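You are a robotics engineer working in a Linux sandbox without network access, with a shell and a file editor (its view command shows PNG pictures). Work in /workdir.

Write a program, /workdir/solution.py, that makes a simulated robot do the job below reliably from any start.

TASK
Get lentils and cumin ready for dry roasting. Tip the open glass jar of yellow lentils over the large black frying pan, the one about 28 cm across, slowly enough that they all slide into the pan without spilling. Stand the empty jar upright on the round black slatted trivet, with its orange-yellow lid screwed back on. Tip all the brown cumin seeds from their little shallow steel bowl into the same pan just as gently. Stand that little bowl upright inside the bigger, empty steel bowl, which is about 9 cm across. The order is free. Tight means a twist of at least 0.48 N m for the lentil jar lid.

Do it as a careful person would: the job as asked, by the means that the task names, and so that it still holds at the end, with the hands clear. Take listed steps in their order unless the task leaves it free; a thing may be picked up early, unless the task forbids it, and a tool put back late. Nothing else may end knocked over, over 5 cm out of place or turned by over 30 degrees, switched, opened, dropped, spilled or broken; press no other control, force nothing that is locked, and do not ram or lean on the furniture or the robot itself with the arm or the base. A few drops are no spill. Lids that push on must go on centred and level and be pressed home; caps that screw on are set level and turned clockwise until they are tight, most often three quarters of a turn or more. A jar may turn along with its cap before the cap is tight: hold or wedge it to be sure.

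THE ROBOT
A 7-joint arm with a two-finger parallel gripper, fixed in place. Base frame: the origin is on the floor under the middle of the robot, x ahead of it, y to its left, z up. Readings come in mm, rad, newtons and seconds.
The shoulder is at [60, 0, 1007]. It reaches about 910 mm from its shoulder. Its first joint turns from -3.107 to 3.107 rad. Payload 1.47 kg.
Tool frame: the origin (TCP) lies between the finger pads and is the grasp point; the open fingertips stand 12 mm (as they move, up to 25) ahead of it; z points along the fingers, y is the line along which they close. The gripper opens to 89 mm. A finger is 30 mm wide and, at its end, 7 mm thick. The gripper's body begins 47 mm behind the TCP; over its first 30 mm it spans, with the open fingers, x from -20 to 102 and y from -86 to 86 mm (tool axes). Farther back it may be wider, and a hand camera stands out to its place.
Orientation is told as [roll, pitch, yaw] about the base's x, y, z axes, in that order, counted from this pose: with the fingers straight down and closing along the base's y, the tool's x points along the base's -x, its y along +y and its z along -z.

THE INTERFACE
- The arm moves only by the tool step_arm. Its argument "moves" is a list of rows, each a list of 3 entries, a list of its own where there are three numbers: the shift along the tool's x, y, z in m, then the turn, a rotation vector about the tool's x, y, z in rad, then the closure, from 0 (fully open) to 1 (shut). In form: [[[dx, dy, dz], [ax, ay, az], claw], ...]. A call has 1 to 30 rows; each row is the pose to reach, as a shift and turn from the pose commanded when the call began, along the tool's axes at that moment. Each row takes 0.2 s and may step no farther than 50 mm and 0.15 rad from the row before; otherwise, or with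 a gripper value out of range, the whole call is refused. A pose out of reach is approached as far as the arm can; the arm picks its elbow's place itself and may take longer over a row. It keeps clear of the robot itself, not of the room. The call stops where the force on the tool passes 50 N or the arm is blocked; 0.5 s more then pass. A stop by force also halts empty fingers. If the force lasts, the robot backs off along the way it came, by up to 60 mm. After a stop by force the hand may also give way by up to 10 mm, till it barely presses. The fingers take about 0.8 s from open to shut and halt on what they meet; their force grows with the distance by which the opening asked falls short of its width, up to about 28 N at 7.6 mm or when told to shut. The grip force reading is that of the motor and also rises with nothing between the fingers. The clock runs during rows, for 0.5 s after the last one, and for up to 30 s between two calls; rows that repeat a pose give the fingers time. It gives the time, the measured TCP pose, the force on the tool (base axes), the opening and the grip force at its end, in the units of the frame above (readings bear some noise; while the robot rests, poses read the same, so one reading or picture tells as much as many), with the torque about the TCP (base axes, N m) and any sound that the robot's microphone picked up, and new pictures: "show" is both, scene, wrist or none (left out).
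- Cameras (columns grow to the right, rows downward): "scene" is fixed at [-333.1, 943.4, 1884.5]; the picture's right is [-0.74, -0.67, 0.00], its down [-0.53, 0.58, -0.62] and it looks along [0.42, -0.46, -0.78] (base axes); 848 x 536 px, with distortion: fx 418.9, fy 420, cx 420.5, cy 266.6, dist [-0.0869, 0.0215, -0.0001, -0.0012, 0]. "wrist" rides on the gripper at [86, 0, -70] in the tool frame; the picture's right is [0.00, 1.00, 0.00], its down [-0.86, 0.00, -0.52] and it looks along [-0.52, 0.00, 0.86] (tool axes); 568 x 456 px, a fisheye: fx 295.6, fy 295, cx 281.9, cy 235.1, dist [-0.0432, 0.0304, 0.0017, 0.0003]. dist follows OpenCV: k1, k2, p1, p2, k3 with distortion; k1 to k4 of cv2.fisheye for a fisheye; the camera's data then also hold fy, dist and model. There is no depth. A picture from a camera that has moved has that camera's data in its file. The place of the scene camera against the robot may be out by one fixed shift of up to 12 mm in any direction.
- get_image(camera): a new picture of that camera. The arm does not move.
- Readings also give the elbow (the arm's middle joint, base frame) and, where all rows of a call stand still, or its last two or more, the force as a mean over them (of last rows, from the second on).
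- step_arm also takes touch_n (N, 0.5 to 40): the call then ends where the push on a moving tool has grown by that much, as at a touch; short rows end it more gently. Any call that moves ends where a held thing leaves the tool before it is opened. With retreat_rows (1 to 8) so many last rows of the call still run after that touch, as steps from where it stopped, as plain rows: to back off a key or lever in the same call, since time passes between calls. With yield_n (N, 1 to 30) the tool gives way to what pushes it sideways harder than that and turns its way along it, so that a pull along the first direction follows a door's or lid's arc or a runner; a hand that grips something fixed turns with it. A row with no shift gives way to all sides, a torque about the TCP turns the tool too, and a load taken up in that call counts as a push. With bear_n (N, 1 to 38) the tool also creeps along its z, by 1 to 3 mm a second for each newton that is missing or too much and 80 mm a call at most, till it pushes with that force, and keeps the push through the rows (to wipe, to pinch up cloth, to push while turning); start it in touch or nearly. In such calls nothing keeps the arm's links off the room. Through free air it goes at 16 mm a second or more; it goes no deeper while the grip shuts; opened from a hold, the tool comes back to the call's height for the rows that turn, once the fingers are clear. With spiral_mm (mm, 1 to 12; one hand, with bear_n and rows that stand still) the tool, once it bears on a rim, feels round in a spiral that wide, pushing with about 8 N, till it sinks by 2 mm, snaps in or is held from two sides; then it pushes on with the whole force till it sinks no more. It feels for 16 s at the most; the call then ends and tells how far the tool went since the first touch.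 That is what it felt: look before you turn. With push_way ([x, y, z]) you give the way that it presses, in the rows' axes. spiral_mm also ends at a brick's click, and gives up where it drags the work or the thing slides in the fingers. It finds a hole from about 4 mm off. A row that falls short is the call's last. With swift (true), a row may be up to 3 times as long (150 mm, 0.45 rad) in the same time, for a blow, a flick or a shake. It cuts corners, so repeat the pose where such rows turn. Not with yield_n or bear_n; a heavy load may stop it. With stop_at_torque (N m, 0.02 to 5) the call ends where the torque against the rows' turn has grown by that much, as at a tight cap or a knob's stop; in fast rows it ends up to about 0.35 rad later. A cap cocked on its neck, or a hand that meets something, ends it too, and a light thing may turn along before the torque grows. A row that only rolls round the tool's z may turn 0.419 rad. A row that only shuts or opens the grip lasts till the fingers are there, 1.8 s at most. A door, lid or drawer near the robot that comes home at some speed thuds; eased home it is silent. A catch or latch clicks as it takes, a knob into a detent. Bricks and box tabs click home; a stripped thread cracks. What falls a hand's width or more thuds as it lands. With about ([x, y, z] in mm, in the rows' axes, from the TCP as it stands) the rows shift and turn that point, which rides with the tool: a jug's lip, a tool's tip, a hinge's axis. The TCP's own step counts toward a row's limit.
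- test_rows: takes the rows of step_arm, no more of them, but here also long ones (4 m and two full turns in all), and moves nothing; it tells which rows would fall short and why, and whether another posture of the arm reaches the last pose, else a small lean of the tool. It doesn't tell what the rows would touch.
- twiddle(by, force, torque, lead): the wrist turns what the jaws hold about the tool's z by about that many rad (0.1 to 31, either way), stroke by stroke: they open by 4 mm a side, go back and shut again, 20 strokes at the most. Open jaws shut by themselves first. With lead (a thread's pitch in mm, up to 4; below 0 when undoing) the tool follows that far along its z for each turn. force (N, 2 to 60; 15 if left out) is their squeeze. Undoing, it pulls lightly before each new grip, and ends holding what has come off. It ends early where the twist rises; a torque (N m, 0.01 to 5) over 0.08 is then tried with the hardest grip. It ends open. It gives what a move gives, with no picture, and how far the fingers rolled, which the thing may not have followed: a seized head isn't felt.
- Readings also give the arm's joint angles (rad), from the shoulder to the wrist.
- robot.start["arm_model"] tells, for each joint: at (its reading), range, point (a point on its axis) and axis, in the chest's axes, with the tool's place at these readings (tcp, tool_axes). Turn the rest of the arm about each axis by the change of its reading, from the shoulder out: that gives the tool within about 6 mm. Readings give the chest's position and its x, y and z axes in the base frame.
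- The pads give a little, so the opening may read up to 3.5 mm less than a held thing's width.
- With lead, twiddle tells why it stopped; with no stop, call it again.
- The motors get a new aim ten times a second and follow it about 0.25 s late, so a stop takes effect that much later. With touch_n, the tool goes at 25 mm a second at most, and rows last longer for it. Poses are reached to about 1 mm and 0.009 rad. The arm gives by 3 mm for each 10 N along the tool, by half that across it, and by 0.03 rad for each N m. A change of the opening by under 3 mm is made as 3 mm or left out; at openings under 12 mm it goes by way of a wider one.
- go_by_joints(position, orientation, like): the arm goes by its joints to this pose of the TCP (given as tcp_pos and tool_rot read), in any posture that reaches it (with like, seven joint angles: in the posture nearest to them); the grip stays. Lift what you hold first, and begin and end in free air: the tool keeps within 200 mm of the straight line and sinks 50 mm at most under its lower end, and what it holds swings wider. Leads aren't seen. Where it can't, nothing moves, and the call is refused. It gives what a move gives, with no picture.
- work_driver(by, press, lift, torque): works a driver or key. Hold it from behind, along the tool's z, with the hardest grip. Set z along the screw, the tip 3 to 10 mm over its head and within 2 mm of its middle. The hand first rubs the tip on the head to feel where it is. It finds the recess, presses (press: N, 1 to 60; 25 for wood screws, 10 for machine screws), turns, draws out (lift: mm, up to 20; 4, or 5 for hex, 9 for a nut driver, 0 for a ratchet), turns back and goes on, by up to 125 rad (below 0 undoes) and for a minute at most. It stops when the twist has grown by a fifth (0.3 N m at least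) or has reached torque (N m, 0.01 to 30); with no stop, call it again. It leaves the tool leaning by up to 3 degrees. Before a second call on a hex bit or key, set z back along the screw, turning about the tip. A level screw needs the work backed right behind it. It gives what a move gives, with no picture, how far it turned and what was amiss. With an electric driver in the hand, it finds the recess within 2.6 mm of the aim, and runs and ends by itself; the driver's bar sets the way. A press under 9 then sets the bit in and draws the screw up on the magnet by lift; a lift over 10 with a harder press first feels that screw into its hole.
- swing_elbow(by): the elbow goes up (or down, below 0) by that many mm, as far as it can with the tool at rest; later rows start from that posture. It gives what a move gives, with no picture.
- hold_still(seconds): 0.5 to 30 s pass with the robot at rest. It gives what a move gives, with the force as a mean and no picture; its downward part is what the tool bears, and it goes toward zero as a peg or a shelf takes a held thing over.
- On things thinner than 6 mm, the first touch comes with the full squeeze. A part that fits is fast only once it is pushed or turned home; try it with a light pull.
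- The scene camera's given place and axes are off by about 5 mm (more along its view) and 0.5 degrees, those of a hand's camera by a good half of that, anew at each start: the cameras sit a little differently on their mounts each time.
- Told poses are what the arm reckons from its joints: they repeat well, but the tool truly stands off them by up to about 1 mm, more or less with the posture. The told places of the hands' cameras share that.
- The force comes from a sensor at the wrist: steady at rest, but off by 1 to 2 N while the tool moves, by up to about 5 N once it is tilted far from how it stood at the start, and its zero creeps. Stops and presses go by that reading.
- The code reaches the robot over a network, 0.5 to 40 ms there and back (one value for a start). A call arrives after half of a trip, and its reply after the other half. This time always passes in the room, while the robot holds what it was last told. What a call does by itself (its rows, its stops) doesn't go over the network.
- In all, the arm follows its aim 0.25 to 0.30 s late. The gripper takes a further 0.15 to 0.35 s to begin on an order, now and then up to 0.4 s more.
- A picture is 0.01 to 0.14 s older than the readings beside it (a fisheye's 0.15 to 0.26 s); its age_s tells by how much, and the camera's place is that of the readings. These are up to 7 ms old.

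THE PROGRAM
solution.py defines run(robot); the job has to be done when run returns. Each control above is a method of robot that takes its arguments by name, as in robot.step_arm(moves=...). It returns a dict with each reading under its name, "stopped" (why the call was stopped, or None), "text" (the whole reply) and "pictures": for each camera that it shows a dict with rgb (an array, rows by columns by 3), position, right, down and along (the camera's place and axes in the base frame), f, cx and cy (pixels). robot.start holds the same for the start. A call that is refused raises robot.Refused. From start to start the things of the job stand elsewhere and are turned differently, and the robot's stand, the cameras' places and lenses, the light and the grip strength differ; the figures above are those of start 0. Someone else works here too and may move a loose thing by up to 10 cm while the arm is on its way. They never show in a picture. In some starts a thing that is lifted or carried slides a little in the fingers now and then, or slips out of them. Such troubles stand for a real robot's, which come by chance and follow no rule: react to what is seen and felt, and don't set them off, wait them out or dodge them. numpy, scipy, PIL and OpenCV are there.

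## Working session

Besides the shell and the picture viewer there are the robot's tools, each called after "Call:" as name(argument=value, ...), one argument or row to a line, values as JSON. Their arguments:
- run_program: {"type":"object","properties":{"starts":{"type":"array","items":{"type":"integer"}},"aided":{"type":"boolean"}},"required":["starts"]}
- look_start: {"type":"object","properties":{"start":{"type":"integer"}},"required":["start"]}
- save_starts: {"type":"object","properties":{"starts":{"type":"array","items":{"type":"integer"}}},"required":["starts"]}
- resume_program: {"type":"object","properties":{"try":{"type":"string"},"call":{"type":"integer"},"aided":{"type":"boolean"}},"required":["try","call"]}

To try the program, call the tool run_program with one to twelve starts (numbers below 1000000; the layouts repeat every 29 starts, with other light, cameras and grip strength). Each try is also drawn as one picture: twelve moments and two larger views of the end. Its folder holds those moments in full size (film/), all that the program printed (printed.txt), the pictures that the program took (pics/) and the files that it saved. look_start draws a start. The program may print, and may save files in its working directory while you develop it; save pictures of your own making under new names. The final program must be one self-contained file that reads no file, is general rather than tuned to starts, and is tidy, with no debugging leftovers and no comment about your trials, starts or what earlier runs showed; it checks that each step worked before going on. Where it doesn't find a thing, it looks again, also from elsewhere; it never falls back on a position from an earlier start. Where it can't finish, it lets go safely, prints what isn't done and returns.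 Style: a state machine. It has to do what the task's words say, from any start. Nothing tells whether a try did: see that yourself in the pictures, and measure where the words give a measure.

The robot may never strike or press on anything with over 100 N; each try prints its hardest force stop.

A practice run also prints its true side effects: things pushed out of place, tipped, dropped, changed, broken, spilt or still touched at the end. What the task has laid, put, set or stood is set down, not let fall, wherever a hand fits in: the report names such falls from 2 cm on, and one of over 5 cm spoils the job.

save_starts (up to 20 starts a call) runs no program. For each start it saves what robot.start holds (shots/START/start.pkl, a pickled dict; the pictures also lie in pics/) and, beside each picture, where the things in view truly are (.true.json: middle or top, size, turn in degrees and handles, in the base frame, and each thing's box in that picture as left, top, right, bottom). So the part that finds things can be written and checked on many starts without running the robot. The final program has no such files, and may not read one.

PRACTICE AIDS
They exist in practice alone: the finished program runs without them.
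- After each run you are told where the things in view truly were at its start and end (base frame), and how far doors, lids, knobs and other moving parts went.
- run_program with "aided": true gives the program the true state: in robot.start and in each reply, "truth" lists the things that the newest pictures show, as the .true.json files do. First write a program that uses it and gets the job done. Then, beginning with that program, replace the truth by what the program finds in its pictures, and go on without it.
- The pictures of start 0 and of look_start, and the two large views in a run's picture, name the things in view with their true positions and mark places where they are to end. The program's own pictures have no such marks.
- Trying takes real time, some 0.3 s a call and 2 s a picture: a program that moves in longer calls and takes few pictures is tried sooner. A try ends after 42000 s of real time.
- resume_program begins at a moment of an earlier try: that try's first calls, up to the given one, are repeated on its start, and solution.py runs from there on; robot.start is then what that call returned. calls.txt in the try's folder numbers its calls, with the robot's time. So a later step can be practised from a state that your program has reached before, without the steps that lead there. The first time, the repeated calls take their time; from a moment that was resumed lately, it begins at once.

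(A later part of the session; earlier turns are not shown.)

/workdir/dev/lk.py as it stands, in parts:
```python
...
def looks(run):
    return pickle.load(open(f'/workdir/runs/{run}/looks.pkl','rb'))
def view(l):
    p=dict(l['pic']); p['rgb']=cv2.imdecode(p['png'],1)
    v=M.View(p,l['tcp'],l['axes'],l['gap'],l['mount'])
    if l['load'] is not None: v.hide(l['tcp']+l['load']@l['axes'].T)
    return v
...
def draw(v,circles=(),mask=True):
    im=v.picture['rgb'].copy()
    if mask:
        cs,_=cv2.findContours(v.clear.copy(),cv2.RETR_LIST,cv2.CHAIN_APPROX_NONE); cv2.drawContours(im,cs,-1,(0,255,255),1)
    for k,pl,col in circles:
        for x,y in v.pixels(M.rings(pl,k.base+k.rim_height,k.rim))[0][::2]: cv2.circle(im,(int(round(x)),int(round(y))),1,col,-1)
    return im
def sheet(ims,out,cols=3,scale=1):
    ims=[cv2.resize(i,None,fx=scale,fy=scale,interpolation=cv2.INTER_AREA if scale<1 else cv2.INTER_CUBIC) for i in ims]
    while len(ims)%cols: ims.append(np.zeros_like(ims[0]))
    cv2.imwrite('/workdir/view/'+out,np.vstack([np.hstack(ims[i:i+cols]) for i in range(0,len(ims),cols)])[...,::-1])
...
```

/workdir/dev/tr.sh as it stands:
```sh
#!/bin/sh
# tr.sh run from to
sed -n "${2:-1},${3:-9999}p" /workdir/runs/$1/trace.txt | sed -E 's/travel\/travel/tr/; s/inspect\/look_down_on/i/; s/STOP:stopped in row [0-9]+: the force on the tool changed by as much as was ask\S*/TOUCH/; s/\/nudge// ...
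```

Call:
run_program(
  starts=[202,204,205,206,96,99,107,112,115,94,100,108],
  aided=true,
)

```text
start 202: the program ran to its end; ended at 473 s after 254 calls; force stops 0; side effects: none; picture: runs/052_start202/film.png
truly, at the start (base frame, mm): lentil jar middle [320.0, 230.0, 976.0], turned -44.0 degrees; frying pan middle [-62.0, 698.0, 958.0], turned 135.0 degrees; trivet middle [587.0, 44.0, 924.0], turned 150.0 degrees; cumin bowl middle [286.0, 468.0, 926.0], turned -140.0 degrees; steel serving bowl middle [189.0, 408.0, 935.0], turned -64.0 degrees; lentil jar lid middle [261.0, 332.0, 922.0], turned -45.0 degrees; garam masala cup middle [579.0, 366.0, 937.0], turned -45.0 degrees; ground coriander cup middle [576.0, 430.0, 937.0], turned -45.0 degrees; measuring teaspoon middle [453.0, 494.0, 917.0], turned -107.0 degrees; salt cup middle [635.0, 336.0, 937.0], turned -45.0 degrees; quarter teaspoon middle [411.0, 523.0, 916.0], turned -113.0 degrees; spare spice cup middle [633.0, 400.0, 937.0], turned -45.0 degrees; round spice box middle [633.0, 400.0, 943.0], turned -45.0 degrees; peppercorns cup middle [630.0, 464.0, 937.0], turned -45.0 degrees; turmeric cup middle [689.0, 370.0, 937.0], turned -45.0 degrees
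truly, at the end (base frame, mm): lentil jar middle [587.0, 45.0, 994.0], turned -117.0 degrees; frying pan middle [-62.0, 698.0, 958.0], turned 135.0 degrees; trivet middle [587.0, 44.0, 924.0], turned 150.0 degrees; cumin bowl middle [184.0, 410.0, 930.0], turned -123.0 degrees; steel serving bowl middle [189.0, 408.0, 935.0], turned -65.0 degrees; lentil jar lid middle [587.0, 45.0, 1052.0], turned -109.0 degrees; salt cup middle [635.0, 336.0, 937.0], turned -45.0 degrees; garam masala cup middle [579.0, 366.0, 937.0], turned -45.0 degrees
truly, parts that move: top right drawer unit pan drawer slides from 0 (shut) to 475 (open) mm: 0 at the start, 0 to 0 on the way, 0 at the end; front right knob turns from 0 (shut) to 180 (open) degrees: 0 at the start, 0 to 0 on the way, 0 at the end; front right coil turns from 0 (shut) to 100 (open) degrees: -0 at the start, -0 to -0 on the way, -0 at the end; back right knob turns from 0 (shut) to 180 (open) degrees: 0 at the start, 0 to 0 on the way, 0 at the end; back left knob turns from 0 (shut) to 180 (open) degrees: 0 at the start, 0 to 0 on the way, 0 at the end
The lid took 0.62 N m.
The job is done.

start 204: the program ran to its end; ended at 536 s after 335 calls; force stops 0; side effects: lentil jar tipped; picture: runs/052_start204/film.png
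truly, at the start (base frame, mm): lentil jar middle [405.0, -38.0, 976.0], turned -168.0 degrees; frying pan middle [500.0, 588.0, 958.0], turned 90.0 degrees; trivet middle [507.0, -329.0, 924.0], turned 40.0 degrees; cumin bowl middle [512.0, -30.0, 926.0], turned -145.0 degrees; steel serving bowl middle [457.0, 210.0, 935.0], turned 105.0 degrees; lentil jar lid middle [470.0, 100.0, 922.0], turned -90.0 degrees; dried chilli middle [676.0, 268.0, 922.0], turned -76.0 degrees
truly, at the end (base frame, mm): lentil jar middle [633.0, -57.0, 953.0], turned 75.0 degrees; frying pan middle [500.0, 588.0, 958.0], turned 90.0 degrees; trivet middle [507.0, -329.0, 924.0], turned 40.0 degrees; cumin bowl middle [456.0, 212.0, 930.0], turned -137.0 degrees; steel serving bowl middle [460.0, 206.0, 935.0], turned 104.0 degrees; lentil jar lid middle [470.0, 100.0, 922.0], turned -90.0 degrees; dried chilli middle [676.0, 268.0, 922.0], turned -76.0 degrees; quarter teaspoon middle [710.0, 129.0, 916.0], turned -158.0 degrees; chilli plate middle [710.0, 285.0, 923.0], turned -90.0 degrees; dried chilli middle [728.0, 259.0, 922.0], turned 28.0 degrees; dried chilli middle [716.0, 322.0, 922.0], turned -10.0 degrees; dried chilli middle [719.0, 294.0, 923.0], turned 166.0 degrees; measuring teaspoon middle [720.0, 78.0, 917.0], turned -152.0 degrees
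truly, parts that move: top right drawer unit pan drawer slides from 0 (shut) to 475 (open) mm: 0 at the start, 0 to 0 on the way, 0 at the end; front right knob turns from 0 (shut) to 180 (open) degrees: 0 at the start, 0 to 0 on the way, 0 at the end; front right coil turns from 0 (shut) to 100 (open) degrees: -0 at the start, -0 to -0 on the way, -0 at the end; back right knob turns from 0 (shut) to 180 (open) degrees: 0 at the start, 0 to 0 on the way, 0 at the end; back left knob turns from 0 (shut) to 180 (open) degrees: 0 at the start, 0 to 0 on the way, 0 at the end
empty_jar: the arm did not get there: stopped in row 6: the held thing left the tool; the commanded pose is now the measured one
empty_jar: the arm did not get there: stopped in row 9: the held thing left the tool; the commanded pose is now the measured one
empty_jar: the jar is not to be seen
empty_jar: the jar is not to be seen
empty_jar: the jar is not to be seen
empty_jar: the jar is not to be seen
empty_jar: the jar is not to be seen
Not done: the lentils in the pan; the lid screwed tight on the jar; the jar on the trivet.

start 205: the program ran to its end; ended at 424 s after 210 calls; force stops 0; side effects: none; picture: runs/052_start205/film.png
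truly, at the start (base frame, mm): lentil jar middle [567.0, 352.0, 976.0], turned -28.0 degrees; frying pan middle [8.0, 769.0, 958.0], turned 135.0 degrees; trivet middle [704.0, 108.0, 924.0], turned 105.0 degrees; cumin bowl middle [412.0, 480.0, 926.0], turned -37.0 degrees; steel serving bowl middle [232.0, 474.0, 935.0], turned 163.0 degrees
truly, at the end (base frame, mm): lentil jar middle [704.0, 107.0, 994.0], turned -106.0 degrees; frying pan middle [8.0, 769.0, 958.0], turned 135.0 degrees; trivet middle [704.0, 108.0, 924.0], turned 105.0 degrees; cumin bowl middle [229.0, 472.0, 930.0], turned -19.0 degrees; steel serving bowl middle [235.0, 471.0, 935.0], turned 164.0 degrees; lentil jar lid middle [704.0, 107.0, 1052.0], turned 19.0 degrees; salt cup middle [706.0, 407.0, 937.0], turned -45.0 degrees; garam masala cup middle [649.0, 436.0, 937.0], turned -45.0 degrees
truly, parts that move: front right knob turns from 0 (shut) to 180 (open) degrees: 0 at the start, 0 to 0 on the way, 0 at the end; front right coil turns from 0 (shut) to 100 (open) degrees: -0 at the start, -0 to -0 on the way, -0 at the end; back right knob turns from 0 (shut) to 180 (open) degrees: 0 at the start, 0 to 0 on the way, 0 at the end; back left knob turns from 0 (shut) to 180 (open) degrees: 0 at the start, 0 to 0 on the way, 0 at the end
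The lid took 0.62 N m.
The job is done.

start 206: the program ran to its end; ended at 443 s after 230 calls; force stops 1, the hardest at 51 N; side effects: none; picture: runs/052_start206/film.png
truly, at the start (base frame, mm): lentil jar middle [377.0, 359.0, 976.0], turned -60.0 degrees; frying pan middle [-62.0, 698.0, 958.0], turned 135.0 degrees; trivet middle [597.0, 99.0, 924.0], turned -107.0 degrees; cumin bowl middle [228.0, 534.0, 926.0], turned 49.0 degrees; steel serving bowl middle [120.0, 419.0, 935.0], turned 73.0 degrees; lentil jar lid middle [261.0, 332.0, 922.0], turned -45.0 degrees; dried chilli middle [288.0, 597.0, 922.0], turned -31.0 degrees
truly, at the end (base frame, mm): lentil jar middle [598.0, 97.0, 994.0], turned -154.0 degrees; frying pan middle [-62.0, 698.0, 958.0], turned 135.0 degrees; trivet middle [597.0, 99.0, 924.0], turned -107.0 degrees; cumin bowl middle [119.0, 418.0, 930.0], turned 62.0 degrees; steel serving bowl middle [124.0, 418.0, 935.0], turned 73.0 degrees; lentil jar lid middle [598.0, 97.0, 1052.0], turned -166.0 degrees; salt cup middle [635.0, 336.0, 937.0], turned -45.0 degrees; garam masala cup middle [579.0, 366.0, 937.0], turned -45.0 degrees; turmeric cup middle [689.0, 370.0, 937.0], turned -45.0 degrees; spare spice cup middle [633.0, 400.0, 937.0], turned -45.0 degrees; round spice box middle [633.0, 400.0, 943.0], turned -45.0 degrees; ground coriander cup middle [576.0, 430.0, 937.0], turned -45.0 degrees
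truly, parts that move: top right drawer unit pan drawer slides from 0 (shut) to 475 (open) mm: 0 at the start, 0 to 0 on the way, 0 at the end; front right knob turns from 0 (shut) to 180 (open) degrees: 0 at the start, 0 to 0 on the way, 0 at the end; front right coil turns from 0 (shut) to 100 (open) degrees: -0 at the start, -0 to -0 on the way, -0 at the end; back right knob turns from 0 (shut) to 180 (open) degrees: 0 at the start, 0 to 0 on the way, 0 at the end; back left knob turns from 0 (shut) to 180 (open) degrees: 0 at the start, 0 to 0 on the way, 0 at the end
The lid took 0.62 N m.
The job is done.

start 96: the program ran to its end; ended at 356 s after 187 calls; force stops 0; side effects: none; picture: runs/052_start96/film.png
truly, at the start (base frame, mm): lentil jar middle [484.0, 343.0, 976.0], turned -59.0 degrees; frying pan middle [8.0, 769.0, 958.0], turned 135.0 degrees; trivet middle [596.0, 190.0, 924.0], turned -174.0 degrees; cumin bowl middle [263.0, 615.0, 926.0], turned 145.0 degrees; steel serving bowl middle [191.0, 531.0, 935.0], turned 116.0 degrees; lentil jar lid middle [332.0, 403.0, 922.0], turned -45.0 degrees
truly, at the end (base frame, mm): lentil jar middle [596.0, 191.0, 994.0], turned -134.0 degrees; frying pan middle [8.0, 769.0, 958.0], turned 135.0 degrees; trivet middle [596.0, 190.0, 924.0], turned -174.0 degrees; cumin bowl middle [263.0, 615.0, 926.0], turned 145.0 degrees; steel serving bowl middle [191.0, 531.0, 935.0], turned 116.0 degrees; dried chilli middle [359.0, 667.0, 922.0], turned -31.0 degrees; dried chilli middle [349.0, 734.0, 922.0], turned 35.0 degrees; chilli plate middle [371.0, 704.0, 923.0], turned -45.0 degrees; dried chilli middle [370.0, 716.0, 923.0], turned -149.0 degrees; dried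 chilli middle [402.0, 698.0, 922.0], turned 73.0 degrees; quarter teaspoon middle [482.0, 594.0, 916.0], turned -113.0 degrees; measuring teaspoon middle [524.0, 565.0, 917.0], turned -107.0 degrees; hing pot middle [509.0, 757.0, 943.0], turned -37.0 degrees; hing pot lid middle [554.0, 729.0, 921.0], turned -45.0 degrees; measuring tablespoon middle [399.0, 936.0, 927.0], turned 22.0 degrees; front right coil middle [231.0, 960.0, 928.0], turned to -0.0 degrees (shut 0.0, open 100.0)
truly, parts that move: top right drawer unit pan drawer slides from 0 (shut) to 475 (open) mm: 0 at the start, 0 to 0 on the way, 0 at the end; front right knob turns from 0 (shut) to 180 (open) degrees: 0 at the start, 0 to 0 on the way, 0 at the end; front right coil turns from 0 (shut) to 100 (open) degrees: -0 at the start, -0 to -0 on the way, -0 at the end; back right knob turns from 0 (shut) to 180 (open) degrees: 0 at the start, 0 to 0 on the way, 0 at the end
The lid took 0.62 N m.
empty_bowl: the arm did not get there: out of reach
empty_bowl: the arm did not get there: out of reach
empty_bowl: the arm did not get there: out of reach
empty_bowl: the arm did not get there: out of reach
empty_bowl: the arm did not get there: out of reach
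empty_bowl: the arm did not get there: out of reach
empty_bowl: the arm did not get there: out of reach
empty_bowl: the arm did not get there: out of reach
Not done: the cumin in the pan; the little bowl in the steel bowl.

start 99: the program ran to its end; ended at 443 s after 230 calls; force stops 0; side effects: none; picture: runs/052_start99/film.png
truly, at the start (base frame, mm): lentil jar middle [464.0, 415.0, 976.0], turned -46.0 degrees; frying pan middle [-27.0, 805.0, 958.0], turned 135.0 degrees; trivet middle [561.0, 246.0, 924.0], turned 172.0 degrees; cumin bowl middle [282.0, 552.0, 926.0], turned 139.0 degrees; steel serving bowl middle [190.0, 492.0, 935.0], turned 12.0 degrees; lentil jar lid middle [297.0, 439.0, 922.0], turned -45.0 degrees; garam masala cup middle [614.0, 472.0, 937.0], turned -45.0 degrees; salt cup middle [670.0, 442.0, 937.0], turned -45.0 degrees
truly, at the end (base frame, mm): lentil jar middle [561.0, 247.0, 994.0], turned -118.0 degrees; frying pan middle [-27.0, 805.0, 958.0], turned 135.0 degrees; trivet middle [561.0, 246.0, 924.0], turned 172.0 degrees; cumin bowl middle [187.0, 491.0, 930.0], turned 151.0 degrees; steel serving bowl middle [194.0, 490.0, 935.0], turned 12.0 degrees; lentil jar lid middle [561.0, 247.0, 1052.0], turned -91.0 degrees; garam masala cup middle [614.0, 472.0, 937.0], turned -45.0 degrees; salt cup middle [670.0, 442.0, 937.0], turned -45.0 degrees; spare spice cup middle [668.0, 506.0, 937.0], turned -45.0 degrees; round spice box middle [668.0, 506.0, 943.0], turned -45.0 degrees; ground coriander cup middle [611.0, 536.0, 937.0], turned -45.0 degrees; turmeric cup middle [725.0, 476.0, 937.0], turned -45.0 degrees
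truly, parts that move: top right drawer unit pan drawer slides from 0 (shut) to 475 (open) mm: 0 at the start, 0 to 0 on the way, 0 at the end; front right knob turns from 0 (shut) to 180 (open) degrees: 0 at the start, 0 to 0 on the way, 0 at the end; front right coil turns from 0 (shut) to 100 (open) degrees: -0 at the start, -0 to -0 on the way, -0 at the end; back right knob turns from 0 (shut) to 180 (open) degrees: 0 at the start, 0 to 0 on the way, 0 at the end; back left knob turns from 0 (shut) to 180 (open) degrees: 0 at the start, 0 to 0 on the way, 0 at the end
The lid took 0.62 N m.
The job is done.

start 107: the program ran to its end; ended at 448 s after 229 calls; force stops 0; side effects: none; picture: runs/052_start107/film.png
truly, at the start (base frame, mm): lentil jar middle [479.0, 399.0, 976.0], turned -55.0 degrees; frying pan middle [8.0, 769.0, 958.0], turned 135.0 degrees; trivet middle [617.0, 162.0, 924.0], turned -100.0 degrees; cumin bowl middle [341.0, 538.0, 926.0], turned 157.0 degrees; steel serving bowl middle [213.0, 499.0, 935.0], turned -5.0 degrees; lentil jar lid middle [332.0, 403.0, 922.0], turned -45.0 degrees
truly, at the end (base frame, mm): lentil jar middle [617.0, 162.0, 994.0], turned -142.0 degrees; frying pan middle [8.0, 769.0, 958.0], turned 135.0 degrees; trivet middle [617.0, 162.0, 924.0], turned -100.0 degrees; cumin bowl middle [209.0, 499.0, 930.0], turned 170.0 degrees; steel serving bowl middle [215.0, 497.0, 935.0], turned -4.0 degrees; lentil jar lid middle [617.0, 162.0, 1052.0], turned -100.0 degrees; salt cup middle [706.0, 407.0, 937.0], turned -45.0 degrees; garam masala cup middle [649.0, 436.0, 937.0], turned -45.0 degrees
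truly, parts that move: top right drawer unit pan drawer slides from 0 (shut) to 475 (open) mm: 0 at the start, 0 to 0 on the way, 0 at the end; front right knob turns from 0 (shut) to 180 (open) degrees: 0 at the start, 0 to 0 on the way, 0 at the end; front right coil turns from 0 (shut) to 100 (open) degrees: -0 at the start, -0 to -0 on the way, -0 at the end; back right knob turns from 0 (shut) to 180 (open) degrees: 0 at the start, 0 to 0 on the way, 0 at the end; back left knob turns from 0 (shut) to 180 (open) degrees: 0 at the start, 0 to 0 on the way, 0 at the end
The lid took 0.62 N m.
The job is done.

start 112: the program ran to its end; ended at 526 s after 285 calls; force stops 6, the hardest at 56 N; side effects: none; picture: runs/052_start112/film.png
truly, at the start (base frame, mm): lentil jar middle [455.0, 364.0, 976.0], turned -138.0 degrees; frying pan middle [-62.0, 769.0, 958.0], turned 135.0 degrees; trivet middle [554.0, 197.0, 924.0], turned -110.0 degrees; cumin bowl middle [236.0, 515.0, 926.0], turned -111.0 degrees; steel serving bowl middle [143.0, 452.0, 935.0], turned -39.0 degrees; lentil jar lid middle [261.0, 403.0, 922.0], turned -45.0 degrees
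truly, at the end (base frame, mm): lentil jar middle [555.0, 196.0, 994.0], turned 126.0 degrees; frying pan middle [-62.0, 769.0, 958.0], turned 135.0 degrees; trivet middle [554.0, 197.0, 924.0], turned -110.0 degrees; cumin bowl middle [140.0, 451.0, 930.0], turned -103.0 degrees; steel serving bowl middle [147.0, 450.0, 935.0], turned -39.0 degrees; lentil jar lid middle [555.0, 196.0, 1052.0], turned -126.0 degrees; salt cup middle [635.0, 407.0, 937.0], turned -45.0 degrees; garam masala cup middle [579.0, 436.0, 937.0], turned -45.0 degrees; spare spice cup middle [633.0, 470.0, 937.0], turned -45.0 degrees; turmeric cup middle [689.0, 441.0, 937.0], turned -45.0 degrees; round spice box middle [633.0, 470.0, 943.0], turned -45.0 degrees; ground coriander cup middle [576.0, 500.0, 937.0], turned -45.0 degrees
truly, parts that move: top right drawer unit pan drawer slides from 0 (shut) to 475 (open) mm: 0 at the start, 0 to 0 on the way, 0 at the end; front right knob turns from 0 (shut) to 180 (open) degrees: 0 at the start, 0 to 0 on the way, 0 at the end; front right coil turns from 0 (shut) to 100 (open) degrees: -0 at the start, -0 to -0 on the way, -0 at the end; back right knob turns from 0 (shut) to 180 (open) degrees: 0 at the start, 0 to 0 on the way, 0 at the end; back left knob turns from 0 (shut) to 180 (open) degrees: 0 at the start, 0 to 0 on the way, 0 at the end
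The lid took 0.54 N m.
The job is done.

start 115: the program ran to its end; ended at 467 s after 252 calls; force stops 0; side effects: none; picture: runs/052_start115/film.png
truly, at the start (base frame, mm): lentil jar middle [320.0, 230.0, 976.0], turned -44.0 degrees; frying pan middle [-62.0, 698.0, 958.0], turned 135.0 degrees; trivet middle [587.0, 44.0, 924.0], turned 150.0 degrees; cumin bowl middle [286.0, 468.0, 926.0], turned -140.0 degrees; steel serving bowl middle [189.0, 408.0, 935.0], turned -64.0 degrees; lentil jar lid middle [261.0, 332.0, 922.0], turned -45.0 degrees; quarter teaspoon middle [411.0, 523.0, 916.0], turned -113.0 degrees; garam masala cup middle [579.0, 366.0, 937.0], turned -45.0 degrees; measuring teaspoon middle [453.0, 494.0, 917.0], turned -107.0 degrees
truly, at the end (base frame, mm): lentil jar middle [587.0, 44.0, 994.0], turned -130.0 degrees; frying pan middle [-62.0, 698.0, 958.0], turned 135.0 degrees; trivet middle [587.0, 44.0, 924.0], turned 150.0 degrees; cumin bowl middle [185.0, 407.0, 930.0], turned -129.0 degrees; steel serving bowl middle [191.0, 407.0, 935.0], turned -64.0 degrees; lentil jar lid middle [587.0, 44.0, 1052.0], turned -149.0 degrees; salt cup middle [635.0, 336.0, 937.0], turned -45.0 degrees; garam masala cup middle [579.0, 366.0, 937.0], turned -45.0 degrees
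truly, parts that move: top right drawer unit pan drawer slides from 0 (shut) to 475 (open) mm: 0 at the start, 0 to 0 on the way, 0 at the end; front right knob turns from 0 (shut) to 180 (open) degrees: 0 at the start, 0 to 0 on the way, 0 at the end; front right coil turns from 0 (shut) to 100 (open) degrees: -0 at the start, -0 to -0 on the way, -0 at the end; back right knob turns from 0 (shut) to 180 (open) degrees: 0 at the start, 0 to 0 on the way, 0 at the end; back left knob turns from 0 (shut) to 180 (open) degrees: 0 at the start, 0 to 0 on the way, 0 at the end
The lid took 0.62 N m.
The job is done.

start 94: the program ran to its end; ended at 453 s after 229 calls; force stops 0; side effects: none; picture: runs/052_start94/film.png
truly, at the start (base frame, mm): lentil jar middle [423.0, -92.0, 976.0], turned 60.0 degrees; frying pan middle [500.0, 538.0, 958.0], turned 90.0 degrees; trivet middle [488.0, -381.0, 924.0], turned -138.0 degrees; cumin bowl middle [593.0, 90.0, 926.0], turned 97.0 degrees; steel serving bowl middle [495.0, 200.0, 935.0], turned -16.0 degrees; lentil jar lid middle [470.0, 50.0, 922.0], turned -90.0 degrees
truly, at the end (base frame, mm): lentil jar middle [487.0, -380.0, 994.0], turned -20.0 degrees; frying pan middle [500.0, 538.0, 958.0], turned 90.0 degrees; trivet middle [488.0, -381.0, 924.0], turned -138.0 degrees; cumin bowl middle [495.0, 204.0, 930.0], turned 108.0 degrees; steel serving bowl middle [497.0, 198.0, 935.0], turned -18.0 degrees; lentil jar lid middle [487.0, -380.0, 1052.0], turned -178.0 degrees; salt cup middle [737.0, -212.0, 937.0], turned -90.0 degrees; garam masala cup middle [718.0, -151.0, 937.0], turned -90.0 degrees
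truly, parts that move: top right drawer unit pan drawer slides from 0 (shut) to 475 (open) mm: 0 at the start, 0 to 0 on the way, 0 at the end; front right knob turns from 0 (shut) to 180 (open) degrees: 0 at the start, 0 to 0 on the way, 0 at the end; front right coil turns from 0 (shut) to 100 (open) degrees: -0 at the start, -0 to -0 on the way, -0 at the end; back right knob turns from 0 (shut) to 180 (open) degrees: 0 at the start, 0 to 0 on the way, 0 at the end; back left knob turns from 0 (shut) to 180 (open) degrees: 0 at the start, 0 to 0 on the way, 0 at the end
The lid took 0.62 N m.
The job is done.

start 100: the program ran to its end; ended at 417 s after 213 calls; force stops 0; side effects: none; picture: runs/052_start100/film.png
truly, at the start (base frame, mm): lentil jar middle [448.0, 296.0, 976.0], turned -33.0 degrees; frying pan middle [-27.0, 734.0, 958.0], turned 135.0 degrees; trivet middle [566.0, 133.0, 924.0], turned 66.0 degrees; cumin bowl middle [246.0, 540.0, 926.0], turned -99.0 degrees; steel serving bowl middle [179.0, 449.0, 935.0], turned -130.0 degrees; lentil jar lid middle [297.0, 368.0, 922.0], turned -45.0 degrees; dried chilli middle [324.0, 632.0, 922.0], turned -31.0 degrees
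truly, at the end (base frame, mm): lentil jar middle [565.0, 133.0, 994.0], turned -113.0 degrees; frying pan middle [-27.0, 734.0, 958.0], turned 135.0 degrees; trivet middle [566.0, 133.0, 924.0], turned 66.0 degrees; cumin bowl middle [175.0, 450.0, 930.0], turned -90.0 degrees; steel serving bowl middle [181.0, 448.0, 935.0], turned -129.0 degrees; lentil jar lid middle [565.0, 133.0, 1052.0], turned -41.0 degrees; salt cup middle [671.0, 371.0, 937.0], turned -45.0 degrees; garam masala cup middle [614.0, 401.0, 937.0], turned -45.0 degrees
truly, parts that move: top right drawer unit pan drawer slides from 0 (shut) to 475 (open) mm: 0 at the start, 0 to 0 on the way, 0 at the end; front right knob turns from 0 (shut) to 180 (open) degrees: 0 at the start, 0 to 0 on the way, 0 at the end; front right coil turns from 0 (shut) to 100 (open) degrees: -0 at the start, -0 to -0 on the way, -0 at the end; back right knob turns from 0 (shut) to 180 (open) degrees: 0 at the start, 0 to 0 on the way, 0 at the end; back left knob turns from 0 (shut) to 180 (open) degrees: 0 at the start, 0 to 0 on the way, 0 at the end
The lid took 0.62 N m.
The job is done.

start 108: the program ran to its end; ended at 417 s after 218 calls; force stops 0; side effects: none; picture: runs/052_start108/film.png
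truly, at the start (base frame, mm): lentil jar middle [359.0, 440.0, 976.0], turned 143.0 degrees; frying pan middle [-62.0, 769.0, 958.0], turned 135.0 degrees; trivet middle [543.0, 215.0, 924.0], turned 50.0 degrees; cumin bowl middle [279.0, 537.0, 926.0], turned 102.0 degrees; steel serving bowl middle [148.0, 472.0, 935.0], turned 115.0 degrees; lentil jar lid middle [261.0, 403.0, 922.0], turned -45.0 degrees
truly, at the end (base frame, mm): lentil jar middle [545.0, 216.0, 994.0], turned 49.0 degrees; frying pan middle [-62.0, 769.0, 958.0], turned 135.0 degrees; trivet middle [543.0, 215.0, 924.0], turned 50.0 degrees; cumin bowl middle [145.0, 471.0, 930.0], turned 123.0 degrees; steel serving bowl middle [151.0, 470.0, 935.0], turned 116.0 degrees; lentil jar lid middle [545.0, 216.0, 1052.0], turned -100.0 degrees; salt cup middle [635.0, 407.0, 937.0], turned -45.0 degrees; garam masala cup middle [579.0, 436.0, 937.0], turned -45.0 degrees; spare spice cup middle [633.0, 470.0, 937.0], turned -45.0 degrees; round spice box middle [633.0, 470.0, 943.0], turned -45.0 degrees; turmeric cup middle [689.0, 441.0, 937.0], turned -45.0 degrees; ground coriander cup middle [576.0, 500.0, 937.0], turned -45.0 degrees
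truly, parts that move: top right drawer unit pan drawer slides from 0 (shut) to 475 (open) mm: 0 at the start, 0 to 0 on the way, 0 at the end; front right knob turns from 0 (shut) to 180 (open) degrees: 0 at the start, 0 to 0 on the way, 0 at the end; front right coil turns from 0 (shut) to 100 (open) degrees: -0 at the start, -0 to -0 on the way, -0 at the end; back right knob turns from 0 (shut) to 180 (open) degrees: 0 at the start, 0 to 0 on the way, 0 at the end; back left knob turns from 0 (shut) to 180 (open) degrees: 0 at the start, 0 to 0 on the way, 0 at the end
The lid took 0.58 N m.
The job is done.
```

```bash
cd /workdir; grep -n "empty_jar" runs/052_start204/trace.txt | head -1; W=200 sh dev/tr.sh 052_start204 28 85
```

```text
32:31 61s empty_jar/find/inspect/look_down_on/travel/go [347.0, -31.4, 1089.3] F[-0.4, -0.2, -0.2] T0.0 g88.8 q[-0.1, -1.0, -0.0, 2.5, -0.0, 1.2, 0.0]   | 
27 54s survey/search/i/travel/go [464.1,457.4,1170.0] F[-0.0,0.2,0.2] T0.0 g88.8 q[0.5,0.2,0.5,1.3,-0.1,1.3,0.1]   | 
28 look survey/search/i/look 
29 58s survey/search/i/travel/go [412.8,183.5,1091.2] F[-0.0,-0.2,-0.1] T0.0 g88.8 q[0.2,-0.6,0.2,2.3,0.1,1.0,-0.1]   | 
30 look survey/search/i/look 
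31 61s empty_jar/find/i/travel/go [347.0,-31.4,1089.3] F[-0.4,-0.2,-0.2] T0.0 g88.8 q[-0.1,-1.0,-0.0,2.5,-0.0,1.2,0.0]   | 
32 look empty_jar/find/i/look 
33 63s empty_jar/shift/take/travel/go [392.2,-36.4,1089.3] F[0.3,-0.1,-0.1] T-0.02 g88.8 q[-0.1,-0.8,-0.0,2.5,-0.0,1.1,0.0]   | 
34 look empty_jar/shift/take/still_at/look 
35 64s empty_jar/shift/take/set_gap [392.1,-36.4,1089.3] F[-0.1,-0.0,-0.2] T-0.02 g88.8 q[-0.1,-0.8,-0.0,2.5,-0.0,1.1,0.0]   | 
36 68s empty_jar/shift/take/go [401.2,-37.4,1012.6] F[0.0,0.0,0.0] T-0.01 g88.8 q[-0.1,-0.8,-0.0,2.7,-0.0,0.9,0.0]   | 
37 69s empty_jar/shift/take/set_gap [401.3,-37.3,1012.8] F[0.1,0.0,-0.0] T0.02 g76.0 q[-0.1,-0.8,-0.0,2.7,-0.0,0.9,0.0]   | 
38 71s empty_jar/shift/take [401.3,-37.3,1012.8] F[0.2,-0.1,-0.0] T0.01 g76.0 q[-0.1,-0.8,-0.0,2.7,-0.0,0.9,0.0]   | 
39 72s empty_jar/shift/stand_at/carry/lift_to/go [401.5,-38.1,1049.7] F[0.6,1.2,0.0] T0.0 g60.9 q[-0.1,-0.8,-0.0,2.5,-0.0,1.0,0.0] STOP:stopped in row 6: the held thing left the tool; the commanded po
40 74s recover/touch_down [401.5,-38.1,1049.7] F[0.0,0.5,-0.1] T0.0 g60.9 q[-0.1,-0.8,-0.0,2.5,-0.0,1.0,0.0]   | 
41 75s recover/touch_down [401.6,-38.0,1049.7] F[-0.3,0.4,0.2] T0.01 g60.9 q[-0.1,-0.8,-0.0,2.5,-0.0,1.0,0.0] TOUCH  | 
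42 76s recover/touch_down [401.6,-37.9,1049.7] F[-0.3,0.6,1.8] T0.0 g60.9 q[-0.1,-0.8,-0.0,2.5,-0.0,1.0,0.0]   | 
43 77s recover/set_gap [401.8,-37.6,1048.7] F[-0.0,0.1,0.7] T0.0 g88.4 q[-0.1,-0.8,-0.0,2.6,-0.0,1.0,0.0]   | 
44 79s recover/rise [401.5,-38.2,1090.1] F[0.0,0.0,-0.1] T-0.01 g88.4 q[-0.1,-0.7,-0.0,2.4,-0.0,1.1,0.0]   | 
45 80s recover/set_gap [401.5,-38.3,1089.6] F[-0.0,0.0,-0.1] T-0.01 g88.4 q[-0.1,-0.7,-0.0,2.4,-0.0,1.1,0.0]   | 
46 81s empty_jar/find/i/travel/go [347.5,-31.3,1090.2] F[-0.5,0.1,-0.1] T-0.02 g88.4 q[-0.1,-1.0,-0.0,2.5,-0.0,1.2,0.0]   | 
47 look empty_jar/find/i/look 
48 82s empty_jar/shift/take/travel/go [392.3,-37.0,1089.6] F[0.3,-0.2,0.1] T0.0 g88.4 q[-0.1,-0.8,-0.0,2.5,-0.0,1.1,0.0]   | 
49 look empty_jar/shift/take/still_at/look 
50 83s empty_jar/shift/take/set_gap [392.2,-37.0,1089.6] F[-0.1,-0.1,0.0] T0.0 g88.4 q[-0.1,-0.8,-0.0,2.5,-0.0,1.1,0.0]   | 
51 87s empty_jar/shift/take/go [401.2,-37.7,1012.1] F[-0.1,0.0,0.1] T0.0 g88.4 q[-0.1,-0.7,-0.0,2.7,-0.0,0.9,0.0]   | 
52 89s empty_jar/shift/take/set_gap [401.3,-37.7,1012.1] F[0.1,-0.0,0.1] T-0.02 g75.6 q[-0.1,-0.7,-0.0,2.7,-0.0,0.9,0.0]   | 
53 90s empty_jar/shift/take [401.3,-37.7,1012.1] F[0.2,-0.2,0.1] T-0.03 g75.6 q[-0.1,-0.7,-0.0,2.7,-0.0,0.9,0.0]   | 
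54 92s empty_jar/shift/stand_at/carry/lift_to/go [401.3,-37.6,1049.3] F[-0.1,-0.1,-4.3] T-0.01 g75.6 q[-0.1,-0.8,-0.0,2.6,-0.0,1.0,0.0]   | jar [405,-38,1014] y-170 t0
55 95s empty_jar/shift/stand_at/carry/go [501.6,-124.9,1049.5] F[0.0,-0.1,-4.1] T-0.01 g75.6 q[-0.2,-0.3,-0.1,2.3,-0.1,0.9,0.0]   | jar [505,-127,1014] y-180 t1
56 96s empty_jar/shift/stand_at/lower/go [502.6,-123.5,1031.8] F[0.0,-0.2,-3.9] T0.0 g75.6 q[-0.2,-0.3,-0.1,2.3,-0.0,0.8,0.0]   | jar [506,-125,996] y-180 t0
57 97s empty_jar/shift/stand_at/lower/touch_down [502.4,-123.6,1032.2] F[-0.1,-0.1,-3.9] T0.0 g75.6 q[-0.2,-0.3,-0.1,2.3,-0.0,0.8,0.0]   | 
58 100s empty_jar/shift/stand_at/lower/touch_down [503.0,-124.2,1012.3] F[-0.4,-0.1,-2.0] T0.01 g75.6 q[-0.2,-0.3,-0.1,2.3,-0.0,0.8,0.0] TOUCH  | jar [506,-125,977] y-180 t0
59 101s empty_jar/shift/stand_at/lower/touch_down [501.9,-123.9,1012.2] F[-0.0,-0.2,-0.7] T0.0 g75.6 q[-0.2,-0.3,-0.1,2.3,-0.0,0.8,0.0]   | 
60 102s empty_jar/shift/stand_at/let_go/set_gap [501.8,-123.9,1011.1] F[-0.2,0.1,0.2] T0.0 g88.8 q[-0.2,-0.3,-0.1,2.3,-0.0,0.8,0.0]   | 
61 105s empty_jar/shift/stand_at/let_go/go [492.9,-121.3,1086.0] F[-0.1,0.2,-0.2] T-0.03 g88.8 q[-0.2,-0.4,-0.1,2.2,-0.0,1.0,0.0]   | 
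62 106s empty_jar/shift/stand_at/let_go/set_gap [493.0,-121.4,1085.9] F[-0.1,0.1,-0.1] T-0.02 g88.8 q[-0.2,-0.4,-0.1,2.2,-0.0,1.0,0.0]   | 
63 107s empty_jar/find/i/travel/go [450.2,-109.7,1090.0] F[-0.4,0.3,-0.2] T-0.01 g88.8 q[-0.2,-0.5,-0.1,2.3,-0.1,1.0,0.1]   | 
64 look empty_jar/find/i/look 
65 108s empty_jar/empty/take/travel/rise [449.8,-109.7,1139.9] F[-0.1,0.2,-0.4] T-0.01 g88.8 q[-0.2,-0.5,-0.1,2.1,-0.1,1.2,0.0]   | 
66 111s empty_jar/empty/take/travel/unfold [475.4,-116.8,1140.4] F[-0.3,0.3,-0.6] T-0.02 g88.8 q[-0.4,-0.7,-0.1,2.8,-0.7,-0.3,0.5]   | 
67 112s empty_jar/empty/take/travel/go [475.9,-117.0,1088.9] F[-0.4,0.4,-0.6] T-0.05 g88.8 q[-0.7,-0.6,0.2,2.9,-0.6,-0.5,0.5]   | 
68 113s empty_jar/empty/take/travel/go [475.3,-117.5,1076.4] F[-0.4,0.5,-0.4] T-0.05 g88.8 q[-0.7,-0.6,0.2,2.9,-0.5,-0.6,0.5]   | 
69 look empty_jar/empty/take/still_at/look 
70 114s empty_jar/empty/take/set_gap [475.3,-117.4,1076.6] F[-0.3,0.5,-0.4] T-0.05 g88.8 q[-0.7,-0.6,0.2,2.9,-0.5,-0.6,0.5]   | 
71 118s empty_jar/empty/take/go [502.1,-124.4,991.1] F[-0.4,0.4,-0.5] T-0.03 g88.8 q[-0.9,-0.1,0.6,2.9,-0.0,-1.0,0.1]   | 
72 120s empty_jar/empty/take/set_gap [501.8,-124.4,991.1] F[-0.7,0.3,-0.1] T-0.03 g75.2 q[-0.9,-0.1,0.6,2.9,-0.0,-1.0,0.1]   | 
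73 122s empty_jar/empty/take [501.8,-124.5,991.1] F[-1.1,0.3,-0.4] T-0.03 g75.2 q[-0.9,-0.1,0.6,2.9,-0.0,-1.0,0.1]   | 
74 124s empty_jar/empty/pour/carry/lift_to/go [502.3,-124.4,1056.1] F[-0.5,0.5,-4.8] T-0.05 g75.2 q[-0.9,-0.4,0.4,2.9,-0.4,-0.7,0.4]   | jar [506,-125,1042] y-179 t0
75 126s empty_jar/empty/pour/carry/go [552.2,-7.8,1056.0] F[-0.1,-0.3,-0.1] T0.02 g52.5 q[-0.7,-0.3,0.6,2.8,-0.3,-0.7,0.4] STOP:stopped in row 9: the held thing left the tool; the commanded pose is   
76 128s recover/set_gap [552.1,-7.8,1055.8] F[-0.2,0.3,-0.5] T-0.04 g88.8 q[-0.7,-0.3,0.6,2.8,-0.3,-0.7,0.4]   | cumin [507,-11,926] y-157 t0
77 130s recover/rise [551.7,-7.8,1090.0] F[-0.3,0.3,-0.6] T-0.05 g88.8 q[-0.6,-0.4,0.4,2.7,-0.5,-0.6,0.5]   | 
78 130s recover/set_gap [551.7,-7.9,1090.2] F[-0.3,0.3,-0.6] T-0.05 g88.8 q[-0.6,-0.4,0.4,2.7,-0.5,-0.6,0.5]   | 
79 132s empty_jar/find/i/travel/rise [551.7,-8.5,1141.0] F[-0.4,0.0,-0.3] T-0.01 g88.8 q[-0.4,-0.4,0.1,2.6,-0.8,-0.4,0.7]   | 
80 134s empty_jar/find/i/travel/unfold [449.7,-109.2,1140.5] F[-0.2,0.1,0.1] T-0.02 g88.8 q[-0.3,-0.5,-0.0,2.1,-0.0,1.2,0.0]   | 
81 136s empty_jar/find/i/travel/go [449.5,-110.3,1089.3] F[-0.1,-0.0,-0.1] T-0.01 g88.8 q[-0.3,-0.5,-0.0,2.3,-0.0,1.0,0.0]   | 
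82 look empty_jar/find/i/look 
83 138s empty_jar/find/sweep/travel/go [488.7,-199.1,1231.1] F[-0.1,-0.2,0.0] T0.0 g88.8 q[-0.3,-0.4,-0.1,1.9,-0.0,1.1,0.0]   | 
84 look empty_jar/find/sweep/look 
```

```bash
cd /workdir; n=$(grep -n "empty_bowl" runs/052_start96/trace.txt | head -1 | cut -d: -f1); W=330 sh dev/tr.sh 052_start96 $((n-3)) $((n+14))
```

```text
142 284s stand_jar/stands_on/i/travel/go [544.2,172.5,1107.2] F[-0.4,-0.2,-0.2] T0.01 g88.9 q[0.6,-0.2,-0.3,1.9,-0.1,1.0,0.0]   | 
143 look stand_jar/stands_on/i/look 
144 look stand_jar/stands_on/still_at/look 
145 288s empty_bowl/find/i/travel/go [245.2,561.7,1087.4] F[-0.5,0.1,-0.1] T0.01 g88.9 q[1.0,0.1,0.2,1.7,-0.0,1.0,0.0]   | 
146 look empty_bowl/find/i/look 
147 291s empty_bowl/shift/take/travel/go [262.0,611.0,1088.7] F[-0.3,-0.1,-0.2] T0.0 g88.9 q[1.2,0.9,0.1,0.3,-0.0,1.9,1.0]  ['out of reach,approached as far as the arm can: row 14 (row 14: the arm is stretched; short by 7.0 mm and 0.087 rad)'] | 
148 292s recover/set_gap [262.0,610.8,1089.1] F[-0.3,-0.1,-0.1] T0.0 g88.9 q[1.2,0.9,0.1,0.3,-0.0,1.9,1.0]   | 
149 293s recover/set_gap [262.0,610.8,1089.1] F[-0.3,-0.1,-0.1] T0.0 g88.9 q[1.2,0.9,0.1,0.3,-0.0,1.9,1.0]   | 
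150 296s empty_bowl/find/i/travel/go [246.0,561.9,1089.5] F[-0.1,-0.0,0.0] T0.01 g88.9 q[1.1,0.1,0.1,1.7,-0.0,1.0,0.0]   | 
151 look empty_bowl/find/i/look 
152 300s empty_bowl/shift/take/travel/go [262.5,611.1,1089.5] F[0.0,0.0,-0.2] T0.01 g88.9 q[1.2,0.9,0.0,0.4,-0.0,1.8,1.0]  ['out of reach,approached as far as the arm can: row 14 (row 14: the arm is stretched; short by 6.0 mm and 0.087 rad)'] | 
153 301s recover/set_gap [262.4,611.0,1089.6] F[0.0,-0.0,-0.1] T0.01 g88.9 q[1.2,0.9,0.0,0.4,-0.0,1.8,1.0]   | 
154 301s recover/set_gap [262.4,611.0,1089.6] F[0.0,-0.0,-0.1] T0.01 g88.9 q[1.2,0.9,0.0,0.4,-0.0,1.8,1.0]   | 
155 305s empty_bowl/find/i/travel/go [245.1,562.4,1089.7] F[0.0,-0.1,-0.1] T0.0 g88.9 q[1.1,0.1,0.1,1.7,-0.0,1.0,0.0]   | 
156 look empty_bowl/find/i/look 
157 308s empty_bowl/shift/take/travel/go [262.5,611.4,1089.1] F[0.0,0.0,-0.4] T0.01 g88.9 q[1.2,0.9,0.0,0.4,-0.0,1.9,1.0]  ['out of reach,approached as far as the arm can: row 14 (row 14: the arm is stretched; short by 6.0 mm and 0.087 rad)'] | 
158 309s recover/set_gap [262.5,611.2,1089.3] F[0.1,-0.0,-0.3] T0.01 g88.9 q[1.2,0.9,0.0,0.4,-0.0,1.9,1.0]   | 
159 310s recover/set_gap [262.5,611.3,1089.4] F[0.1,-0.0,-0.3] T0.01 g88.9 q[1.2,0.9,0.0,0.4,-0.0,1.9,1.0]   | 
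```

```bash
cd /workdir; ls dev; grep -l "left the tool\|slipped" runs/*/printed.txt | tr '\n' ' '; echo; grep -H "left the tool" runs/*/trace.txt | sed -E 's/runs\///; s/\/trace.txt//; s/ q\[[^]]*\]//; s/STOP:stopped in //; s/the held thing left the tool; the commanded[^|]*//; s/F\[[^]]*\] T\S+//' | cut -c1-190; python - <<'EOF'
import sys; sys.path.insert(0,'dev')
from lk import *
L=looks('052_start204')
sheet([draw(view(l),mask=False) for l in L if l['n'] in (64,82,84)],'a.png',3,0.9)
EOF
```

```text
arm.py
base.py
clear.py
data.py
e1.py
e10.py
e11.py
e12.py
e13.py
e14.py
e15.py
e16.py
e17.py
e2.py
e3.py
e4.py
e5.py
e6.py
e7.py
e8.py
e9.py
ed.py
ev.py
fin.py
hook.py
layout.py
lk.py
main.py
main_v1.py
main_v2.py
mk.sh
mont.py
ps.py
reach.py
sight.py
t1.py
t10.py
t11.py
t12.py
t2.py
t3.py
t4.py
t5.py
t6.py
t7.py
t8.py
t9.py
tr.sh
x1.py
x2.py
x20.py
x21.py
x22.py
x23.py
x3.py
x4.py
runs/011_start0/printed.txt runs/014_start0/printed.txt runs/027_start3/printed.txt runs/035_start1/printed.txt runs/035_start7/printed.txt runs/036_start15/printed.txt runs/042_start19/printed.txt runs/042_start20/printed.txt runs/042_start24/printed.txt runs/042_start3/printed.txt runs/048_start204/printed.txt runs/048_start209/printed.txt runs/050_start202/printed.txt runs/052_start204/printed.txt 
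024_start0:124 235s tighten_lid/press_and_twist/nudge [496.0, 301.5, 1067.2]  g36.9 row 6: | 
026_start0:14 231s nudge [498.9, 304.4, 1073.2]  g23.9 row 6: | 
026_start0:28 250s nudge [498.3, 303.3, 1073.8]  g26.8 row 6: | 
026_start0:49 276s nudge [499.0, 305.1, 1076.3]  g22.9 row 6: | 
027_start3:153 297s empty_bowl/empty/pour/travel/travel/rise [225.4, 524.7, 1026.0]  g27.7 row 3: | cumin [264, 527, 926] y56 t0
027_start4:135 259s tighten_lid/press_and_twist/nudge [416.0, 333.2, 1073.9]  g21.5 row 5: | lid [419, 336, 1035] y96 t1
027_start4:154 286s tighten_lid/press_and_twist/nudge [417.1, 332.8, 1081.0]  g22.9 row 5: | 
027_start4:173 313s tighten_lid/press_and_twist/nudge [416.5, 332.1, 1074.8]  g15.1 row 5: | jar [420, 336, 977] y-90 t1; lid [419, 336, 1035] y91 t1
027_start4:191 339s tighten_lid/press_and_twist/nudge [417.0, 332.8, 1076.2]  g21.5 row 5: | 
027_start4:209 366s tighten_lid/press_and_twist/nudge [418.2, 332.7, 1081.7]  g23.2 row 5: | 
027_start4:227 392s tighten_lid/press_and_twist/nudge [418.8, 332.7, 1073.7]  g22.3 row 5: | 
027_start6:130 254s tighten_lid/press_and_twist/nudge [401.9, 300.9, 1080.7]  g19.7 row 5: | 
027_start6:149 281s tighten_lid/press_and_twist/nudge [401.3, 300.3, 1076.9]  g19.7 row 5: | 
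027_start6:170 311s tighten_lid/press_and_twist/nudge [402.2, 299.9, 1087.3]  g22.8 row 6: | 
027_start6:189 338s tighten_lid/press_and_twist/nudge [403.3, 300.5, 1076.4]  g22.1 row 5: | 
027_start6:218 379s tighten_lid/press_and_twist/nudge [401.5, 301.5, 1064.8]  g14.3 row 3: | lid [407, 304, 1034] y108 t0
027_start6:239 409s tighten_lid/press_and_twist/nudge [402.9, 300.0, 1075.3]  g17.3 row 5: | 
035_start1:201 385s empty_bowl/empty/stand_at/travel/travel/go [519.3, 26.2, 1026.3]  g1.6 row 25: | cumin [532, 73, 926] y-127 t0
035_start7:52 86s recover/put_back/rise [517.1, -60.6, 1068.9]  g36.7 row 3: | jar [512, -60, 976] y78 t0
035_start7:76 121s empty_jar/empty/pour/travel/rise [507.7, -59.9, 1071.4]  g5.3 row 3: | jar [512, -64, 976] y74 t0
036_start15:41 76s empty_jar/empty/pour/travel/rise [493.9, 328.1, 1070.9]  g60.5 row 3: | jar [497, 328, 976] y68 t0
036_start15:201 355s stand_jar/stand_on/find/inspect/look_down_on/travel/travel/go [529.7, 210.7, 1089.6]  g67.6 row 7: | jar [489, 139, 954] y46 t90; lid [530, 99, 954] y46 t90
042_start19:221 384s stand_jar/stand_on/carry/lift_to/go [522.6, -48.0, 1045.0]  g68.8 row 6: | jar [524, -47, 980] y75 t0; lid [524, -47, 1037] y159 t0
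042_start24:40 76s empty_jar/empty/pour/carry/lift_to/go [458.1, 348.9, 1055.3]  g45.9 row 10: | jar [464, 349, 978] y50 t4
042_start3:40 76s empty_jar/empty/pour/carry/lift_to/go [374.4, 356.8, 1057.2]  g9.5 row 10: | jar [386, 352, 981] y-62 t13
050_start202:35 501s nest_bowl/stand_on/find/inspect/look_down_on/travel/go [177.6, 358.1, 1090.8]  g0.0 row 8: | cumin [275, 275, 926] y-113 t180
052_start204:39 72s empty_jar/shift/stand_at/carry/lift_to/go [401.5, -38.1, 1049.7]  g60.9 row 6: | jar [405, -39, 977] y-170 t0
052_start204:75 126s empty_jar/empty/pour/carry/go [552.2, -7.8, 1056.0]  g52.5 row 9: | jar [629, -62, 954] y81 t90; cumin [505, -13, 927] y-163 t3
```

View /workdir/view/a.png

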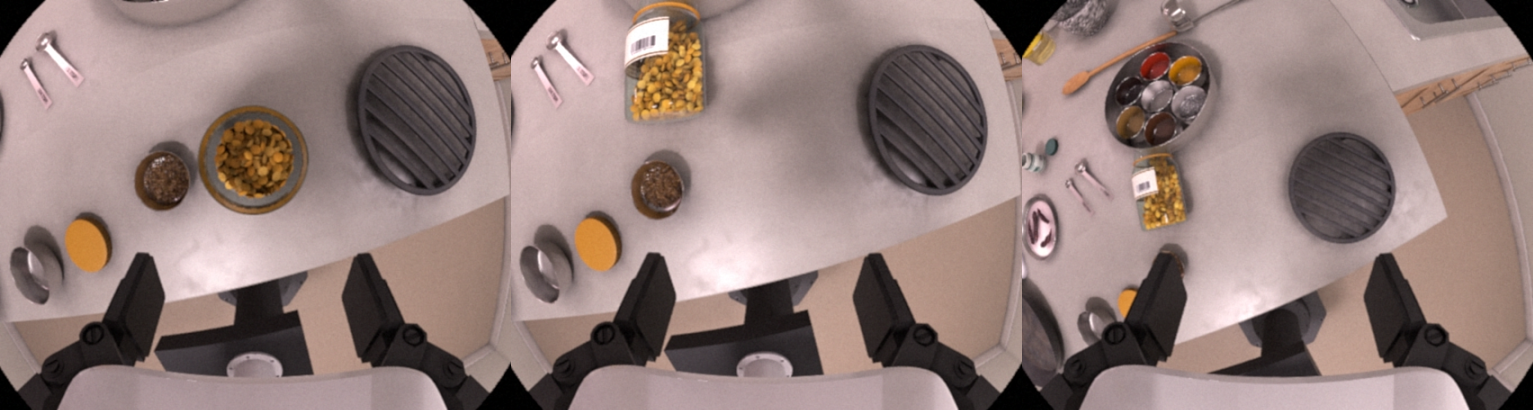

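```bash
cd /workdir; cat dev/reach.py | head -70; echo ------; cat dev/layout.py | head -40; ls shots | wc -l
```

```text
import sys; sys.path.insert(0,'dev')
from base import *
for s in range(0,40,4):
    d=pickle.load(open(f'shots/{s}/start.pkl','rb')); print(s,d['chest position'],d['tcp_pos'],np.round(d['chest axes'][0],3))
d=pickle.load(open('shots/0/start.pkl','rb'))
k=Kin(d); print(k.rng)
for lean,z in ((72,990),(55,945),(40,945)):
  for r in (260,320,380,440,500,560):
    out=[]
    for off in (0,20,40,60,80):
        p=np.array([60+r,0,z]); R=tool(D(off),D(lean))
        q,e=k.ik(p,R,[-D(off)*.7,0,0,2.5,0,1.0,0])
        t,Rt,P,A=k.fk(q)
        W=p-247*R[:,2]-76*R[:,0]
        out.append('%s W%3d q1 %5.2f q4 %4.2f q5 %5.2f q6 %5.2f q7 %5.2f'%('ok' if e<0.003 else 'NO',np.linalg.norm(W-[60,0,1007]),q[0],q[3],q[4],q[5],q[6]))
    print(lean,r,' | '.join(out[:4]))
------
import pickle,json,numpy as np
for s in range(29):
    d=pickle.load(open(f'shots/{s}/start.pkl','rb'))
    T={}
    for ss in (s,s+29):
      for c in('scene','wrist'):
        try:
            for x in json.load(open(f'shots/{ss}/pics/000_{c}.true.json'))['things']: T[x['name']]=x
        except Exception as e: pass
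    p=T['frying pan']; a=np.radians(p['yaw']); u=np.array([np.cos(a),np.sin(a)]); v=np.array([u[1],-u[0]])
    c=np.array(p['centre'][:2])-88*u
    f=lambda q:'(%4d,%4d)'%((np.array(q[:2])-c)@u,(np.array(q[:2])-c)@v)
    print(s,p['yaw'],'pan r=%d'%np.hypot(*(c-[60,0])),'shoulder',f([60,0]),*[n[:9]+f(T[n]['centre']) for n in ['lentil jar','lentil jar lid','cumin bowl','steel serving bowl','trivet','round spice box','chilli plate'] if n in T], d['joint angles'])
40
```

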